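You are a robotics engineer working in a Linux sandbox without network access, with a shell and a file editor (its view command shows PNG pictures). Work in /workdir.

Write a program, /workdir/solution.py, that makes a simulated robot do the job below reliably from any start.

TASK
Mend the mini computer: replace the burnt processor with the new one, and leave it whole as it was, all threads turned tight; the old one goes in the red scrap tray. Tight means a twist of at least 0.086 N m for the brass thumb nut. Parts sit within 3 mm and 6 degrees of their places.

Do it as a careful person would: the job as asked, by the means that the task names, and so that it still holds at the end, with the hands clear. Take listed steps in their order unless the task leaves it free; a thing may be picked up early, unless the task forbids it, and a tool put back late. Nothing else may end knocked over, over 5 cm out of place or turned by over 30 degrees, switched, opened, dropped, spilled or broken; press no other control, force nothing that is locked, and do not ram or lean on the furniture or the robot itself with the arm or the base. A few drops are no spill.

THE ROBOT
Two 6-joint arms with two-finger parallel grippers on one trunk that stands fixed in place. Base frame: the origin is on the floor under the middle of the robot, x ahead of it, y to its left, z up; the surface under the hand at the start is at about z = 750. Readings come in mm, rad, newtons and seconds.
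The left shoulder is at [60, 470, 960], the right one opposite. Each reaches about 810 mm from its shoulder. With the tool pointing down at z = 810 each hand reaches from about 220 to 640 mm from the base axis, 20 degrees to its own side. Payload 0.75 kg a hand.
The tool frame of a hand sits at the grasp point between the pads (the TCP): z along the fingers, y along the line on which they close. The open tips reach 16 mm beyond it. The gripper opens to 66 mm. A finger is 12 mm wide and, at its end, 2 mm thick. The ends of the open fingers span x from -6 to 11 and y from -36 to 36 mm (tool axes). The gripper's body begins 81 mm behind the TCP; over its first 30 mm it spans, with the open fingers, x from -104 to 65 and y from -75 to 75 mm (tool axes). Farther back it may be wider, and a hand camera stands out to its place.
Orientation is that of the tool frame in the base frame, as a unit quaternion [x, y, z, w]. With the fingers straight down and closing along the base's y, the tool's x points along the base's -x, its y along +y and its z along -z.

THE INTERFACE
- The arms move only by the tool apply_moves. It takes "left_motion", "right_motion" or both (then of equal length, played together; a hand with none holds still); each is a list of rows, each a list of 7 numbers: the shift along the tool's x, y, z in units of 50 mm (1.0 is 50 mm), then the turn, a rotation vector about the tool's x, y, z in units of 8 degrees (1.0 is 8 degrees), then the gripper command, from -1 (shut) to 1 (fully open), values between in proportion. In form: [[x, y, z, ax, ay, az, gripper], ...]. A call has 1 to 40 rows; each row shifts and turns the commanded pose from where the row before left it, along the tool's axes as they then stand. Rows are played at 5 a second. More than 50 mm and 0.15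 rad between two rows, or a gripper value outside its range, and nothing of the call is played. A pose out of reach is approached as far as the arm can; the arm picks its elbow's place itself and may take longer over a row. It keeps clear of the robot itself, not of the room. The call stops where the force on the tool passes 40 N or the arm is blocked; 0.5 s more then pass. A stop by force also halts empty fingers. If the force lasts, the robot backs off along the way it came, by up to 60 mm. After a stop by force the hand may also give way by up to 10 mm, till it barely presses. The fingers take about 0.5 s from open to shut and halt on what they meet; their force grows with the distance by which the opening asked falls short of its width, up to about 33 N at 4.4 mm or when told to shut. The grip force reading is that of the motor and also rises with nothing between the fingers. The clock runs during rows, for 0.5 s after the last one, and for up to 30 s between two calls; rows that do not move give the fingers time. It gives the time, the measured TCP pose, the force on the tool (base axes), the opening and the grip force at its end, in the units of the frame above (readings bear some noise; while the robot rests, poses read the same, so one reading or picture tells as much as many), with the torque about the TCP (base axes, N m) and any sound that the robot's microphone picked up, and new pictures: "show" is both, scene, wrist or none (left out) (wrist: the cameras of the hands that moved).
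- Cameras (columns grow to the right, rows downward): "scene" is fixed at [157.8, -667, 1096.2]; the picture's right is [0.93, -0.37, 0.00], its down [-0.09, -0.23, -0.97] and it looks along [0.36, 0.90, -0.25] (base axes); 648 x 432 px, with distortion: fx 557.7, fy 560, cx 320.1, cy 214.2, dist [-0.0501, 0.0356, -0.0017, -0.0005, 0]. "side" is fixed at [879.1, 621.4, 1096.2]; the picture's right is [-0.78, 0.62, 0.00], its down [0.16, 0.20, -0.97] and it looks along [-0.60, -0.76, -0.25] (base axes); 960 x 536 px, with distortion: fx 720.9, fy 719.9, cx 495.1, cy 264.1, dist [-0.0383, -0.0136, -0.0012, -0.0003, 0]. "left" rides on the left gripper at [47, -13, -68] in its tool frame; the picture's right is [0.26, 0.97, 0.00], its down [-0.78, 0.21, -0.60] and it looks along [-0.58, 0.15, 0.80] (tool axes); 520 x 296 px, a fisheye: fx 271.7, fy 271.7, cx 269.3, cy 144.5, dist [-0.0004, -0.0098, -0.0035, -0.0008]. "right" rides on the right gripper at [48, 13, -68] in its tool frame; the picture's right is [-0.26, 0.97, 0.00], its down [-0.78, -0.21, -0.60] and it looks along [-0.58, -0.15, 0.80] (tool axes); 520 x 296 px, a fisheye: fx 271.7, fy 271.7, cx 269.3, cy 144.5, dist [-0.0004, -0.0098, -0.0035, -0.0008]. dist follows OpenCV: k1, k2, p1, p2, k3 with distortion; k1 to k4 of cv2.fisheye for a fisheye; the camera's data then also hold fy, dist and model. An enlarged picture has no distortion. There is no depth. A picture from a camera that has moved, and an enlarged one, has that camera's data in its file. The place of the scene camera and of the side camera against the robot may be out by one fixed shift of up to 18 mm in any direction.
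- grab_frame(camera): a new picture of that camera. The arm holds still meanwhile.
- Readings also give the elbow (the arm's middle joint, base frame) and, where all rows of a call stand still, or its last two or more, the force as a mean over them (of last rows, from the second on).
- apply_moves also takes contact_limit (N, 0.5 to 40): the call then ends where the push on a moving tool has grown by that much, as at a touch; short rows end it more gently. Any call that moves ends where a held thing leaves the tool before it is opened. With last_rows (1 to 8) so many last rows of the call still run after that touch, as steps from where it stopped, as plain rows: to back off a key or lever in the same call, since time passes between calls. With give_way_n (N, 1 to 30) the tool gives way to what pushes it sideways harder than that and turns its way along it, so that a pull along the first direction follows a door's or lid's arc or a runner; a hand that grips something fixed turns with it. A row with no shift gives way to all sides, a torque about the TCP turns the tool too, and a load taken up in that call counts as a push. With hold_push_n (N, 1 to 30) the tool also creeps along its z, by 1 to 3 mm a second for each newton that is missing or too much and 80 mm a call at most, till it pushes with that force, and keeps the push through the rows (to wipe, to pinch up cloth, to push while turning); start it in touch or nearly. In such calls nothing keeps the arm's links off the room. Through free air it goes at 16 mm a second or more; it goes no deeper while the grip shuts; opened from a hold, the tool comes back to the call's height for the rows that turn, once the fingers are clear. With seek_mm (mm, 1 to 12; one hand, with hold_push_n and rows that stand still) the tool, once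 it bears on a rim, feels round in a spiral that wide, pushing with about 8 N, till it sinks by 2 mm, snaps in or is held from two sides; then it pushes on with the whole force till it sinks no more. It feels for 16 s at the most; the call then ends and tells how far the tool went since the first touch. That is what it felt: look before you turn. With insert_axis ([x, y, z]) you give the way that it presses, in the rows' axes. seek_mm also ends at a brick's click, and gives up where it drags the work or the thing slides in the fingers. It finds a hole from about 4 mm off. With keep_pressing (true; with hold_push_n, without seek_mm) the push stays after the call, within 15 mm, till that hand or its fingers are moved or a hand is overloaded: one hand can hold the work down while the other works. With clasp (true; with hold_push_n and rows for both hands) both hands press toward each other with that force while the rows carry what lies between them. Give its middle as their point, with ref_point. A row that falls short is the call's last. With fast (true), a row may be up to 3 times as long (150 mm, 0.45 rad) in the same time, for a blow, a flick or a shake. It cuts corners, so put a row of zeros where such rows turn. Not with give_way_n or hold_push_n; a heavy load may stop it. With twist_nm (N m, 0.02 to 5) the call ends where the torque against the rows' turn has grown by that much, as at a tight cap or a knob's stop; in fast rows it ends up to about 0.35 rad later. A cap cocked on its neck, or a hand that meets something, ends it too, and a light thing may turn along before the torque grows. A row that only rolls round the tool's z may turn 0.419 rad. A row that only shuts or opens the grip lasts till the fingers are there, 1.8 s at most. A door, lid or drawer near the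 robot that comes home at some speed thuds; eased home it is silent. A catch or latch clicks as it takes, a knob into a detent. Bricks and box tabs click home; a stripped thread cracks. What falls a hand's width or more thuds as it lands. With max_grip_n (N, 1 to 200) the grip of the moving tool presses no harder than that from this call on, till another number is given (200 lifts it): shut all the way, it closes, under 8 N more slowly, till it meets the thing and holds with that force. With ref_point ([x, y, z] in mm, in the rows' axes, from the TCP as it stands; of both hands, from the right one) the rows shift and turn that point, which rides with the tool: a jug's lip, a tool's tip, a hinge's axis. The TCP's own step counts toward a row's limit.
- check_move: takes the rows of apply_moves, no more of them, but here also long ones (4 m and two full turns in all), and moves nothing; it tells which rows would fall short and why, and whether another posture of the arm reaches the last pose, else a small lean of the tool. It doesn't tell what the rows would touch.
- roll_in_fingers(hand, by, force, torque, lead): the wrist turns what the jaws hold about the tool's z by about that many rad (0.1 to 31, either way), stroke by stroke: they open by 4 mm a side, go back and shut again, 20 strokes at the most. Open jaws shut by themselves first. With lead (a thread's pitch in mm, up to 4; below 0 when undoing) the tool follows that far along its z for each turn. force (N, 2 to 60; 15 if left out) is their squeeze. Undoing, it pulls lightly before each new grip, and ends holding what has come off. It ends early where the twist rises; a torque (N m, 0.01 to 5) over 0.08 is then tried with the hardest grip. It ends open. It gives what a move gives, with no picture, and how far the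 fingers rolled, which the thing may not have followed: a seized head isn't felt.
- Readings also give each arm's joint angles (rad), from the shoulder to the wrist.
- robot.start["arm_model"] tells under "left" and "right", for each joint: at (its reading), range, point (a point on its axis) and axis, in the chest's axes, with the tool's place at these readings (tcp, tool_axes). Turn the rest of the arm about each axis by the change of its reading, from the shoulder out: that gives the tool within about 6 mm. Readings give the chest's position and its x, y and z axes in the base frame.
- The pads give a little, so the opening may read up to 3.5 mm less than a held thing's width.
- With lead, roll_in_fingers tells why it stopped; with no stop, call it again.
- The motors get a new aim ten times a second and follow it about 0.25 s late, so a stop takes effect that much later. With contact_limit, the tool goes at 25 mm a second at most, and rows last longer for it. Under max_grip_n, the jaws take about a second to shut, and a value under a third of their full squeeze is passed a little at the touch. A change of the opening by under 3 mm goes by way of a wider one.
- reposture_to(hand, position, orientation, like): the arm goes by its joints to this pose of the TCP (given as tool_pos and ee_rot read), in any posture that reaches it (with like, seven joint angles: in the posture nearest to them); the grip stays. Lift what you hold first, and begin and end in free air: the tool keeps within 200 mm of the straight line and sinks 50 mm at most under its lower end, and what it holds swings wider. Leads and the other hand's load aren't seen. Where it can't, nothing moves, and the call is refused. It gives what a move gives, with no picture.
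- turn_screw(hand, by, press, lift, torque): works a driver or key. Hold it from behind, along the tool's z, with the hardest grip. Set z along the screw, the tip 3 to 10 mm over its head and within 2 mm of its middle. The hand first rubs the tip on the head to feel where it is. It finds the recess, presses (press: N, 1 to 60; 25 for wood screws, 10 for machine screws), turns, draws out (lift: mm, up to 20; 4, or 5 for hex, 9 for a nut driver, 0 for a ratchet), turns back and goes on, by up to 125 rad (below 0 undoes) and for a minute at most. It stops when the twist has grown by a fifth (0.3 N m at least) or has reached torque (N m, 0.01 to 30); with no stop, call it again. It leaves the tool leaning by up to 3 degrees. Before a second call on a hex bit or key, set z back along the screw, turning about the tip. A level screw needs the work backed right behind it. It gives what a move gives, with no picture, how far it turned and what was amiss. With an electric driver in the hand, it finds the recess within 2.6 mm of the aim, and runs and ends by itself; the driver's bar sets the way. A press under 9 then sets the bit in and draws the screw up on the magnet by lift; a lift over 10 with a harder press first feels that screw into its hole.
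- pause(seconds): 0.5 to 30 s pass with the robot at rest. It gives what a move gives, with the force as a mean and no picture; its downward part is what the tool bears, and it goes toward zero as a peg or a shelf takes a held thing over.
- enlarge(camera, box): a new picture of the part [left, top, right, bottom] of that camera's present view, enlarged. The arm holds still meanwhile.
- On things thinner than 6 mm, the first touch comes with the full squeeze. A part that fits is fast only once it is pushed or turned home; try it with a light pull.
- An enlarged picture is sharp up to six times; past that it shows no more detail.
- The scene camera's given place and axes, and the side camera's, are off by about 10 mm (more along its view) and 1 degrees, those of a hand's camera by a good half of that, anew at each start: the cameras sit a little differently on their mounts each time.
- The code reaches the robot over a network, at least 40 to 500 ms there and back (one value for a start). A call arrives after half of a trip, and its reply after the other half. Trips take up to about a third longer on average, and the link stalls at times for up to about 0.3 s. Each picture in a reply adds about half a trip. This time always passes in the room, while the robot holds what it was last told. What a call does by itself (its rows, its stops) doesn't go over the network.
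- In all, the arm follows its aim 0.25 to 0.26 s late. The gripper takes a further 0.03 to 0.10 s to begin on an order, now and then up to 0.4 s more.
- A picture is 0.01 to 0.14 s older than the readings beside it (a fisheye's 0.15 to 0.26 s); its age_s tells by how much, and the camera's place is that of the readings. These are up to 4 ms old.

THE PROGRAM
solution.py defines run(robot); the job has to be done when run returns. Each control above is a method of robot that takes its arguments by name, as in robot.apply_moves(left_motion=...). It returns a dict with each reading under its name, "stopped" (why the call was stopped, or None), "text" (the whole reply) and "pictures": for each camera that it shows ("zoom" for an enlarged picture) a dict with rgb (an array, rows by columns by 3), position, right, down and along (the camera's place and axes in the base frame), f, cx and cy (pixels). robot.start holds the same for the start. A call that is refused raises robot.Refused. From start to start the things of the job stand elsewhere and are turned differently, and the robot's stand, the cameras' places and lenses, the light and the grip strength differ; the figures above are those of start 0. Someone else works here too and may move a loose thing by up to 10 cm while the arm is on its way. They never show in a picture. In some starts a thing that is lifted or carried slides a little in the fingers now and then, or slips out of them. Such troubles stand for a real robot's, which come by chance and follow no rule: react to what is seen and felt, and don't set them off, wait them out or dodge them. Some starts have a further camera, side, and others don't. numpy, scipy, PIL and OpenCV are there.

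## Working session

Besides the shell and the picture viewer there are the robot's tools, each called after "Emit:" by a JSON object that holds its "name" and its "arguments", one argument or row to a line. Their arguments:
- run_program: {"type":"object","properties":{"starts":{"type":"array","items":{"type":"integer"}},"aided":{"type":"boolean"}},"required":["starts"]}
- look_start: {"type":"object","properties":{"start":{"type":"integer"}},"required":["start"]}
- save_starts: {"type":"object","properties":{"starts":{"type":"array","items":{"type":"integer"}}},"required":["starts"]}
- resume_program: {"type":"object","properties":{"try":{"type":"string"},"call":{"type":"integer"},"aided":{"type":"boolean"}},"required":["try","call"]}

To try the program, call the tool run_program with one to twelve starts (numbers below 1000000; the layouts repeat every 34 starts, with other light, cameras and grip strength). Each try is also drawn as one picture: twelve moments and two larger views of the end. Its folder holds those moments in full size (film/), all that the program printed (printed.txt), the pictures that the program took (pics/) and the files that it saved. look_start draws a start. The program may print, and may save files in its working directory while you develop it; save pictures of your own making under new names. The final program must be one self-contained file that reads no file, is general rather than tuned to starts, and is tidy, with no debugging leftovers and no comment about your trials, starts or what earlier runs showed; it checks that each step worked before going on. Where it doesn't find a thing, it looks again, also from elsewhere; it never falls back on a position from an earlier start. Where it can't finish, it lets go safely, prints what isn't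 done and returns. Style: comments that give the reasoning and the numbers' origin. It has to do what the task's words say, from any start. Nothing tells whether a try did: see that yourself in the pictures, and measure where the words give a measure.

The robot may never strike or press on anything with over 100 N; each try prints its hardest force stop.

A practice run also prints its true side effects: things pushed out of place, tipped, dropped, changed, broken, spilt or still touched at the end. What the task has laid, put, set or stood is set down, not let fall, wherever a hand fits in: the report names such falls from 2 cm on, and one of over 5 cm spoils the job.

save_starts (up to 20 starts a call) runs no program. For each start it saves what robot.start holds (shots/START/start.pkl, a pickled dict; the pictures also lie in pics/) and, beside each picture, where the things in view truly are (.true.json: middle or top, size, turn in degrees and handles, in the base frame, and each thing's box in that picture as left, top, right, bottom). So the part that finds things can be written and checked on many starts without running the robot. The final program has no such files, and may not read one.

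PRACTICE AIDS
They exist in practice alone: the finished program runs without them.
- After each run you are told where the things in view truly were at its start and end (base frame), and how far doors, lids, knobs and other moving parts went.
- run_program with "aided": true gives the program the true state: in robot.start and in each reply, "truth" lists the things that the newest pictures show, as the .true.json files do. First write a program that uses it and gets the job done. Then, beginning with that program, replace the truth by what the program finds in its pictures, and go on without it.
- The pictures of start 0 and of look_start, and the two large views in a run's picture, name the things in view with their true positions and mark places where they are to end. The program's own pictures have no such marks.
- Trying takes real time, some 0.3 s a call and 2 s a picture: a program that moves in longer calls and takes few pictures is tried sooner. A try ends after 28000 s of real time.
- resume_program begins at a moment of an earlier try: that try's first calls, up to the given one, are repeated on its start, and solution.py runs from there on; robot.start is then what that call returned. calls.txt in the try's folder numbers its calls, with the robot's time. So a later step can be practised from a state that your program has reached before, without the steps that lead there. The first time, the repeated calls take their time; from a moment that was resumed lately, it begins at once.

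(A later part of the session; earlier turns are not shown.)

```bash
cd /workdir; ls; wc -l src/*; cat solution.py
```

```text
dev
pics
runs
shots
solution.py
src
start0
   337 src/a_geometry.py
   301 src/b_fit.py
   184 src/c_models.py
   291 src/d_arm.py
   279 src/e_things.py
   339 src/f_looking.py
   183 src/g_planning.py
   308 src/h_handling.py
   251 src/i_job.py
  2473 total
import sys; sys.path.insert(0,'/workdir/dev')
from x import *
def run(robot): drive(robot)
```

```bash
cd /workdir; cat src/a_geometry.py src/c_models.py
```

```text
import contextlib
import copy
import itertools

import cv2
import numpy as np
from scipy import ndimage
from scipy.optimize import least_squares
from scipy.spatial import ConvexHull
from scipy.spatial.transform import Rotation


# ----------------------------------------------------------------------------
# Poses: 4 x 4 matrices, millimetres
# ----------------------------------------------------------------------------

def pose(position=(0, 0, 0), rotation=None):
    T = np.eye(4)
    T[:3, 3] = position
    if rotation is not None:
        T[:3, :3] = rotation
    return T


def turn(rotvec):
    return Rotation.from_rotvec(rotvec).as_matrix()


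def turn_of(R):
    return Rotation.from_matrix(R[:3, :3]).as_rotvec()


def flat(x, y, z, yaw=0.0):
    """The pose of a thing that lies level."""
    return pose((x, y, z), turn((0, 0, yaw)))


def inv(T):
    return pose(-T[:3, :3].T @ T[:3, 3], T[:3, :3].T)


def apply(T, points):
    return np.asarray(points, float) @ T[:3, :3].T + T[:3, 3]


def nudge(T, step):
    """T shifted by step[:3] and turned by step[3:], both in its own axes."""
    return T @ pose(step[:3], turn(step[3:]))


def gap_between(A, B):
    """The step with which nudge() takes A to B."""
    D = inv(A) @ B
    return np.r_[D[:3, 3], turn_of(D)]


def yaw_of(T):
    return float(np.arctan2(T[1, 0] - T[0, 1], T[0, 0] + T[1, 1]))


def place_of(T):
    return (*T[:2, 3], yaw_of(T))


def level(T):
    return flat(*T[:3, 3], yaw_of(T))


def tilt_of(T):
    return float(np.arccos(np.clip(T[2, 2], -1, 1)))


def wrap(angle, period=2 * np.pi):
    return (angle + period / 2) % period - period / 2


def unit(v):
    return v / np.maximum(np.linalg.norm(v, axis=-1, keepdims=True), 1e-9)


DEG = np.pi / 180


# ----------------------------------------------------------------------------
# Pictures
# ----------------------------------------------------------------------------

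FAINT_EDGE = 3.0        # slope of tone per pixel; the cameras' grain alone gives about 1

# Ranges of log(red / green), log(blue / green) and log(green / its median), read off the things' pictures.
ANY = (-9, 9)
TINTS = {"wood": ((-0.03, 0.48), (-0.62, -0.13), ANY),
         "green": ((-9, -0.12), (-9, 0.0), ANY),
         "blue": ((-9, -0.12), (0.2, 9), ANY),
         "red": ((0.6, 9), (-0.35, 0.35), ANY),
         "yellow": ((-0.15, 0.5), (-9, -0.5), ANY),
         "grey": ((-0.1, 0.1), (-0.14, 0.17), ANY),
         "pale": ((-0.1, 0.1), (-0.16, 0.12), (0.25, 9)),
         "dark": ((-0.2, 0.16), (-0.17, 0.3), (-9, -0.2))}


class Picture:
    """A picture with its lens. All points are given in the camera's own axes."""

    def __init__(self, data, cast=np.zeros(2)):
        self.rgb, self.cast = np.ascontiguousarray(data["rgb"]), cast
        self.height, self.width = self.rgb.shape[:2]
        self.f = np.array([data["f"], data.get("fy", data["f"])], float)
        self.centre = np.array([data["cx"], data["cy"]], float)
        self.model, self.dist = data.get("model"), data.get("dist")
        axes = np.array([data["right"], data["down"], data["along"]], float).T
        self.told_pose = pose(data["position"], Rotation.from_matrix(axes).as_matrix())
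        self.tone = cv2.GaussianBlur(self.rgb.astype(np.float32), (0, 0), 0.7)
        self.maps = {}

    def project(self, v):
        r, z = np.hypot(v[..., 0], v[..., 1]), v[..., 2]
        k = self.dist
        if self.model == "fisheye":
            angle = np.arctan2(r, z)
            a2 = angle ** 2
            radius = angle * (1 + a2 * (k[0] + a2 * (k[1] + a2 * (k[2] + a2 * k[3]))))
            xy, seen = v[..., :2] * (radius / np.maximum(r, 1e-9))[..., None], angle < 1.05
        else:
            xy, seen = v[..., :2] / np.maximum(z, 1e-3)[..., None], z > 1
            if k is not None:
                x, y = xy[..., 0], xy[..., 1]
                r2 = x * x + y * y
                s = 1 + r2 * (k[0] + r2 * (k[1] + r2 * k[4]))
                xy = np.stack([x * s + 2 * k[2] * x * y + k[3] * (r2 + 2 * x * x),
                               y * s + 2 * k[3] * x * y + k[2] * (r2 + 2 * y * y)], -1)
                seen &= r2 < 1
        return np.where(seen[..., None], xy * self.f + self.centre, -1e4)

    def rays(self, pixels):
        """Unit rays through pixels: project() undone by iteration."""
        want = (np.asarray(pixels, float) - self.centre) / self.f
        xy = want.copy()
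        for _ in range(8):
            if self.model == "fisheye":
                angle = np.linalg.norm(xy, axis=-1, keepdims=True)
                v = np.concatenate([xy * np.sinc(angle / np.pi), np.cos(angle)], -1)
            else:
                v = np.concatenate([xy, np.ones_like(xy[..., :1])], -1)
            got = self.project(v * 100)
            xy += np.where(got > -1e4, want - (got - self.centre) / self.f, 0)
        return unit(v)

    def holds(self, pixels, margin=2):
        return np.all((pixels >= margin) & (pixels <= np.array([self.width, self.height]) - 1 - margin), -1)

    def cells(self, points):
        """The rows and columns that points fall on, and which of them are in the picture."""
        pixels = self.project(points.astype(np.float32))
        seen = self.holds(pixels, 0)
        columns, rows = np.moveaxis(np.where(seen[..., None], pixels + 0.5, 0).astype(int), -1, 0)
        return rows, columns, seen

    def sample(self, pixels, image=None):
        """Values at a two-dimensional array of pixel places."""
        pixels = pixels.astype(np.float32)
        return cv2.remap(self.tone if image is None else image, pixels[..., 0], pixels[..., 1],
                         cv2.INTER_LINEAR, borderMode=cv2.BORDER_REPLICATE)

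    def shades(self):
        """The three logarithms that TINTS speaks of, without the camera's colour cast."""
        red, green, blue = np.moveaxis(np.log(self.tone + 6), -1, 0)
        return red - green - self.cast[0], blue - green - self.cast[1], green - np.median(green)

    def tint(self, name):
        """How well each pixel has that colour, from 0 to 1."""
        inside = [np.minimum(shade - low, high - shade) for shade, (low, high) in zip(self.shades(), TINTS[name])]
        return np.clip(0.5 + np.min(inside, 0) / 0.08, 0, 1).astype(np.float32)

    def edge_maps(self, blur):
        """For eight directions of the normal: how much each pixel stands out as being near such an edge."""
        blur = round(blur * 2) / 2
        if blur not in self.maps:
            self.maps = dict(list(self.maps.items())[-2:])      # they are large, so only the last few are kept
            tone = cv2.GaussianBlur(16 * np.sqrt(self.tone + 4), (0, 0), max(0.5, blur / 5))
            gx, gy = (cv2.Sobel(tone, cv2.CV_32F, *d, scale=1 / 8) for d in ((1, 0), (0, 1)))
            xx, xy, yy = (cv2.GaussianBlur((a * b).sum(-1), (0, 0), 1.5) for a, b in ((gx, gx), (gx, gy), (gy, gy)))
            maps = []
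            for a in np.arange(8) * np.pi / 4:
                energy = np.maximum((xx - yy) * np.cos(a) + 2 * xy * np.sin(a) - 0.6 * (xx + yy), 0).astype(np.float32)
                strong = cv2.GaussianBlur(energy / (energy + 1.6 * FAINT_EDGE ** 2), (0, 0), blur)
                maps.append(strong - cv2.GaussianBlur(strong, (0, 0), 3 * blur + 3))
            self.maps[blur] = np.array(maps)
        return self.maps[blur]


# ----------------------------------------------------------------------------
# Shapes: convex solids that hide things, and edges to look for
# ----------------------------------------------------------------------------

class Shape:
    """Edges come in strokes. A stroke has a tag, and a sense: 1 if it is lighter on its left (the inside of an
    outline, seen from above), -1 if darker, 0 if that depends on the light. Spots are points of known colour."""

    def __init__(self, spacing=1.5):
        self.spacing = spacing
        self.solids, self.rods, self.spots = [], [], []
        self.points, self.tangents, self.strokes = np.zeros((0, 3)), np.zeros((0, 3)), np.zeros(0, int)
        self.tags, self.senses = [], []
        self.underside = None       # the colour that all spots have from below, if that is another

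    def _stroke(self, points, tangents, tag, sense):
        self.points = np.vstack([self.points, points])
        self.tangents = np.vstack([self.tangents, unit(tangents)])
        self.strokes = np.r_[self.strokes, np.full(len(points), len(self.tags))]
        self.tags.append(tag)
        self.senses.append(sense)

    def line(self, a, b, tag, sense=0):
        a, b = np.array(a, float), np.array(b, float)
        n = max(1, round(np.linalg.norm(b - a) / self.spacing))
        self._stroke(a + np.outer((np.arange(n) + 0.5) / n, b - a), np.tile(b - a, (n, 1)), tag, sense)

    def outline(self, corners, z, tag, sense=0):
        for a, b in zip(corners, np.roll(corners, -1, 0)):
            self.line((*a, z), (*b, z), tag, sense)

    def circle(self, x, y, z, radius, tag, sense=0):
        a = np.linspace(0, 2 * np.pi, max(12, round(2 * np.pi * radius / self.spacing)), endpoint=False)
        c, s = np.cos(a), np.sin(a)
        self._stroke(np.c_[x + radius * c, y + radius * s, z + 0 * a], np.c_[-s, c, 0 * a], tag, sense)

    def paint(self, places, z, tint):
        self.spots.append((tint, np.c_[np.reshape(places, (-1, 2)), np.full(np.size(places) // 2, z)]))

    def solid(self, vertices):
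        vertices = np.asarray(vertices, float)
        planes = np.unique(ConvexHull(vertices).equations.round(4), axis=0)
        middle = vertices.mean(0)
        self.solids.append((planes, middle, np.linalg.norm(vertices - middle, axis=1).max()))

    def prism(self, corners, z0, z1, top=None, foot=None, sense=0):
        """An upright prism; top and foot are the tags of those of its edges that are looked for."""
        self.solid([(*c, z) for c in corners for z in (z0, z1)])
        if top:
            self.outline(corners, z1, top, sense)
        if foot:
            self.outline(corners, z0, foot)

    def rod(self, x, y, radius, z0, z1, top=None, foot=None, sides=None, sense=0):
        """An upright cylinder. Where its sides' outline lies depends on the view."""
        self.prism(polygon(x, y, radius, 12), z0, z1)
        if top:
            self.circle(x, y, z1, radius, top, sense)
        if foot:
            self.circle(x, y, z0, radius, foot)
        if sides:
            self.rods.append((x, y, radius, z0, z1, len(self.tags)))
            self.tags += [sides, sides]
            self.senses += [0, 0]

    def add(self, other, T, tags):
        """Takes in another shape that stands at T, with those of its edges that bear one of the tags."""
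        for planes, middle, radius in other.solids:
            normals = planes[:, :3] @ T[:3, :3].T
            self.solids.append((np.c_[normals, planes[:, 3] - normals @ T[:3, 3]], apply(T, middle), radius))
        for stroke, (tag, sense) in enumerate(zip(other.tags, other.senses)):
            mine = other.strokes == stroke
            if tag in tags and mine.any():
                self._stroke(apply(T, other.points[mine]), other.tangents[mine] @ T[:3, :3].T, tag, sense)
        self.spots += [(tint, apply(T, points)) for tint, points in other.spots]

    def top_spots(self):
        """The spots that show from above."""
        shown = [(tint, points[~self.hides(np.array([0, 0, 2000.0]), points)]) for tint, points in self.spots]
        return [(tint, points) for tint, points in shown if len(points)]

    def edges(self, eye):
        """Points, tangents and stroke numbers of all edges, seen from the point eye."""
        points, tangents, strokes = [self.points], [self.tangents], [self.strokes]
        for x, y, radius, z0, z1, stroke in self.rods:
            n = max(1, round((z1 - z0) / self.spacing))
            dx, dy = eye[0] - x, eye[1] - y
            if np.hypot(dx, dy) < 1.5 * radius:
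                continue
            for k, side in enumerate((-1, 1)):
                a = np.arctan2(dy, dx) + side * np.arccos(radius / np.hypot(dx, dy))
                points.append(np.c_[np.full(n, x + radius * np.cos(a)), np.full(n, y + radius * np.sin(a)),
                                    z0 + (z1 - z0) * (np.arange(n) + 0.5) / n])
                tangents.append(np.tile([0.0, 0, 1], (n, 1)))
                strokes.append(np.full(n, stroke + k))
        return np.vstack(points), np.vstack(tangents), np.concatenate(strokes)

    def distance(self, points, most=6.0):
        """About how far each point is outside the solids (below 0: inside), up to most."""
        distance = np.full(points.shape[:-1], most)
        for planes, middle, radius in self.solids:
            near = np.linalg.norm(points - middle, axis=-1) < radius + most
            distance[near] = np.minimum(distance[near], (points[near] @ planes[:, :3].T + planes[:, 3]).max(-1))
        return distance

    def hides(self, eye, points, swell=-0.05):
        """Which points lie behind one of the solids, each made larger by swell."""
        hidden = np.zeros(len(points), bool)
        way = points - eye
        length = np.linalg.norm(way, axis=1)
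        for planes, middle, radius in self.solids:
            along = way @ (middle - eye) / length
            near = ~hidden & (np.sum((middle - eye) ** 2) - along ** 2 < (radius + abs(swell)) ** 2)
            if not near.any():
                continue
            rate = way[near] @ planes[:, :3].T
            room = swell - planes[:, 3] - planes[:, :3] @ eye
            rate[np.abs(rate) < 1e-9] = 1e-9
            t = room / rate
            enter = np.where(rate < 0, t, 0).max(1)
            hidden[near] = enter < np.where(rate >= 0, t, 1).min(1).clip(max=1)
        return hidden


def rectangle(x, y, length, width):
    return np.array([(x + a * length / 2, y + b * width / 2) for a, b in CORNERS])


def patch(x, y, length, width, pitch):
    """Points spread over a rectangle, its edges included."""
    xs, ys = (np.linspace(c - size / 2, c + size / 2, 1 + int(np.ceil(size / pitch))) for c, size in ((x, length), (y, width)))
    return np.array([(a, b) for a in xs for b in ys])


def border(length, width, pitch):
    """Points along the edge of a rectangle round the origin."""
    points = patch(0, 0, length, width, pitch)
    return points[np.any(np.abs(points) > np.array([length, width]) / 2 - 1e-6, 1)]


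def polygon(x, y, radius, n, start=0.0):
    a = start + np.arange(n) * 2 * np.pi / n
    return np.c_[x + radius * np.cos(a), y + radius * np.sin(a)]


CORNERS = ((-1, -1), (1, -1), (1, 1), (-1, 1))


# ----------------------------------------------------------------------------
# The shapes of the fingers and of the parts, measured in enlarged pictures (mm)
# ----------------------------------------------------------------------------

TIP = 16.0              # the fingers' ends lie this far beyond the TCP
TIP_X = 2.8             # and their middle this far off the wrist's axis


def fingers(opening):
    """The two fingers, in the tool frame. Each is a hollow wedge that grows wider and thicker toward the hand."""
    shape = Shape(1.0)
    for side in (-1, 1):
        def corner(back, near, outer):
            x = 5 + 0.195 * back if near else -5 - 0.364 * back
            y = 1.8 + 0.444 * back if outer else -0.07 + 0.103 * back
            return np.array([TIP_X + x, side * (opening / 2 + y), TIP - back])

        shape.solid([corner(back, near, outer) for back in (0, 70) for near in (0, 1) for outer in (0, 1)])
        shape.solid([corner(back, 1, outer) + (x, 0, 0) for back, x in ((40, 0), (50, 9), (75, 12), (75, -9))
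                     for outer in (0, 1)])
        shape.line(corner(0, 0, 0), corner(0, 1, 0), "finger")
        shape.line(corner(0, 0, 0), corner(45, 0, 0), "finger")
        shape.line(corner(0, 1, 1), corner(36, 1, 1), "finger")
        apex = np.array([TIP_X - 1.27, corner(17.7, 0, 0)[1] - 0.01 * side, TIP - 17.7])
        for near in (0, 1):
            shape.line(apex, apex + corner(25, near, 0) - corner(0, near, 0), "hollow")
    return shape


# The computer's frame lies on the bench under its middle: x along the case, the blue memory strip toward -y.
CASE = np.array([170.0, 136.0])
RIM, BOARD = 24.0, 16.2
STUD_X, STUD_TOP = 46.0, 65.5
POST, PIN_TOP = (75.0, 22.0), 75.0


def computer():
    """The case and all that is fixed in it."""
    shape = Shape(2.0)
    shape.outline(rectangle(0, 0, *CASE), RIM, "case", 1)
    shape.outline(rectangle(0, 0, *CASE - 6.5), RIM, "case", -1)
    shape.outline(rectangle(0, 0, *CASE), 2.3, "case")
    shape.prism(rectangle(0, 0, *CASE - 1), 3, BOARD - 0.2)
    shape.prism(rectangle(0, -57.9, 68, 1.8), BOARD, 23, top="fittings", sense=1)
    for side in (-1, 1):
        shape.prism(rectangle(side * 83.45, 0, 3.1, CASE[1]), 3, RIM - 0.05)
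        shape.prism(rectangle(0, side * 66.45, CASE[0], 3.1), 3, RIM - 0.05)
        shape.prism(rectangle(side * 30, 55, 40.25, 14.25), BOARD, 22, top="fittings", sense=1)
        for x, y in ((69, 38), (72, -36), (71, -44)):
            shape.rod(side * x, y, 2.92, BOARD, 21.6, top="fittings", sense=1)
        shape.rod(side * STUD_X, 0, 3.4, BOARD, 46)
        shape.rod(side * STUD_X, 0, 1.95, 46, STUD_TOP - 0.7, sides="stud")
    for a, b in CORNERS:
        shape.rod(a * POST[0], b * POST[1], 3.6, BOARD + 2, 68.5, sides="post")
        shape.rod(a * POST[0], b * POST[1], 1.77, 68.5, PIN_TOP - 2)
    shape.paint([patch(0, side * 42, 120, 10, 10) for side in (-1, 1)], BOARD, "green")
    shape.paint(border(*CASE - 3, 12), RIM, "grey")
    shape.spacing = 1.2
    shape.prism(rectangle(0, 0, 43, 43), BOARD, 20.95, foot="socket")
    for quarter in range(4):
        R = turn((0, 0, quarter * np.pi / 2))
        shape.line(R @ (-10, 21.5, 20.95), R @ (10, 21.5, 20.95), "socket")
        for side in (-1, 1):
            shape.line(R @ (side * 11.3, 21.5, 23.2), R @ (side * 18.7, 21.5, 23.2), "socket")
            shape.solid([R @ (side * x, y, z) for x in (11.1, 19) for y, z in ((19.1, 21), (21.5, 21), (19.1, 22), (21.5, 23.2))])
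            shape.solid([R @ (side * x, y, z) for x in (22.5, 28) for y, z in ((28.4, 16), (31.4, 16), (28.4, 28), (31.4, 29.7))])
    return shape


# Each loose part has its frame under its middle, with the axes of the computer when it is in its seat.

def bracket():
    shape = Shape(2.0)
    shape.outline(rectangle(0, 0, 161.8, 56.95), 14, "plate")
    shape.circle(0, 0, 14.3, 26.25, "fan", -1)
    shape.circle(0, 0, 11.6, 8.5, "fan", 1)
    shape.prism(rectangle(0, 0, 54, 54), 0, 10.5)
    for side in (-1, 1):
        shape.prism(rectangle(side * 53.95, 0, 53.9, 56.9), 12, 13.95)
        shape.prism(rectangle(0, side * 27.5, 54, 1.9), 12, 13.95)
    shape.paint([patch(side * 53, 0, 42, 46, 9) for side in (-1, 1)], 14, "grey")
    shape.paint(polygon(0, 0, 18, 12), 12, "dark")
    shape.paint(patch(0, 0, 6, 6, 3), 11.6, "pale")
    shape.spacing = 0.8
    for a, b in CORNERS:
        shape.circle(a * POST[0], b * POST[1], 14, 2.45, "hole")
    return shape


def nut():
    shape = Shape(0.8)
    shape.rod(0, 0, 8.75, 2.8, 11.6, top="top", foot="knurl", sides="knurl")
    shape.rod(0, 0, 4.6, -0.3, 2.8, foot="hub", sides="hub")
    for z in (-0.3, 11.6):
        shape.circle(0, 0, z, 2.05, "hole")
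    for radius, z in ((6.5, 7.2), (3.5, 0.8)):      # inside it, so that they show from all sides
        shape.paint(polygon(0, 0, radius, 12), z, "yellow")
    return shape


def bar():
    shape = Shape(1.5)
    shape.prism(rectangle(0, 0, 107.9, 12), 0.3, 5.5, top="bar", foot="bar")
    shape.paint(patch(0, 0, 100, 5, 5), 5.6, "blue")
    shape.spacing = 0.8
    for side in (-1, 1):
        shape.circle(side * STUD_X, 0, 6, 3.0, "hole")
    return shape


def sink():
    shape = Shape(2.5)
    shape.prism(rectangle(0, 0, 56.1, 56.1), 0, 21.8, foot="block")
    for fin in np.arange(-7, 8) * 3.91:
        for side in (-1, 1):
            shape.line((fin - 0.5, side * 28.05, 21.85), (fin + 0.5, side * 28.05, 21.85), "block")
            for sense in (-1, 1):
                face = fin + 0.73 * sense
                tag, sense = ("block", 0) if abs(face) > 28 else ("fins", sense * side)
                shape.line((face, side * 8, 21.85), (face, side * 27, 21.85), tag, sense)
    for side in (-1, 1):
        shape.line((-27, side * 7, 21.85), (27, side * 7, 21.85), "block")
    for z in (2, 21.9):
        shape.paint(patch(0, 0, 50, 50, 12.5), z, "grey")
    return shape


MARK = patch(-15.2, -15.2, 2.4, 2.4, 1.2)       # points of a processor's yellow triangle, were it in its first corner


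def chip(burnt):
    shape = Shape(1.0)
    shape.prism(rectangle(0, 0, 37.25, 37.25), 0, 1.2, top="substrate")
    shape.outline(rectangle(0, 0, 36.85, 36.85), 0, "underside")        # drawn in, so that it shows only from below
    shape.underside = "green"
    shape.prism(rectangle(0, 0, 29.6, 29.6), 1, 3.95)
    for quarter in range(4):
        R = turn((0, 0, quarter * np.pi / 2))
        shape.line(R @ (-12.5, 15.05, 4), R @ (12.5, 15.05, 4), "lid")
    shape.paint(border(34, 34, 4), 1.3, "green")
    if burnt:       # its lid has turned the colour of wood, round a black blotch
        shape.paint(border(26, 26, 6), 4, "wood")
        shape.paint(patch(0, 0, 6, 6, 3), 4, "dark")
    else:
        shape.paint(patch(0, 0, 24, 24, 8), 4, "grey")
    return shape


def rounded(shape, length, width, z, radius, tag, sense=0):
    """The straight parts of a rectangle with round corners."""
    corners = rectangle(0, 0, length, width)
    for a, b in zip(corners, np.roll(corners, -1, 0)):
        inset = radius * unit(b - a)
        shape.line((*(a + inset), z), (*(b - inset), z), tag, sense)


REST_HEIGHT = 12.0


def rest():
    """The plate that the new processor waits on, raised on a block that it hides."""
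    shape = Shape(1.5)
    shape.prism(rectangle(0, 0, 58, 58), 0, 3.4)
    rounded(shape, 59.5, 59.5, 3.5, 7, "rest", 1)
    shape.paint(border(51, 51, 6), 3.5, "pale")
    return shape


TRAY, TRAY_FLOOR = np.array([100.0, 85.0, 22.0]), 4.0


def tray():
    shape = Shape(2.0)
    rounded(shape, *TRAY - (0.6, 0.6, 1), 10, "rim")
    rounded(shape, *TRAY - (5.6, 5.6, 0.6), 8, "rim", -1)
    rounded(shape, *TRAY[:2], 1.5, 10, "foot")
    shape.prism(rectangle(0, 0, *TRAY[:2] - 5), 0, TRAY_FLOOR)
    for side in (-1, 1):
        shape.prism(rectangle(side * (TRAY[0] / 2 - 1.5), 0, 2, TRAY[1] - 10), 0, TRAY[2] - 1)
        shape.prism(rectangle(0, side * (TRAY[1] / 2 - 1.5), TRAY[0] - 10, 2), 0, TRAY[2] - 1)
    shape.paint(patch(0, 0, *TRAY[:2] - 10, 8), TRAY[2], "red")
    return shape
```

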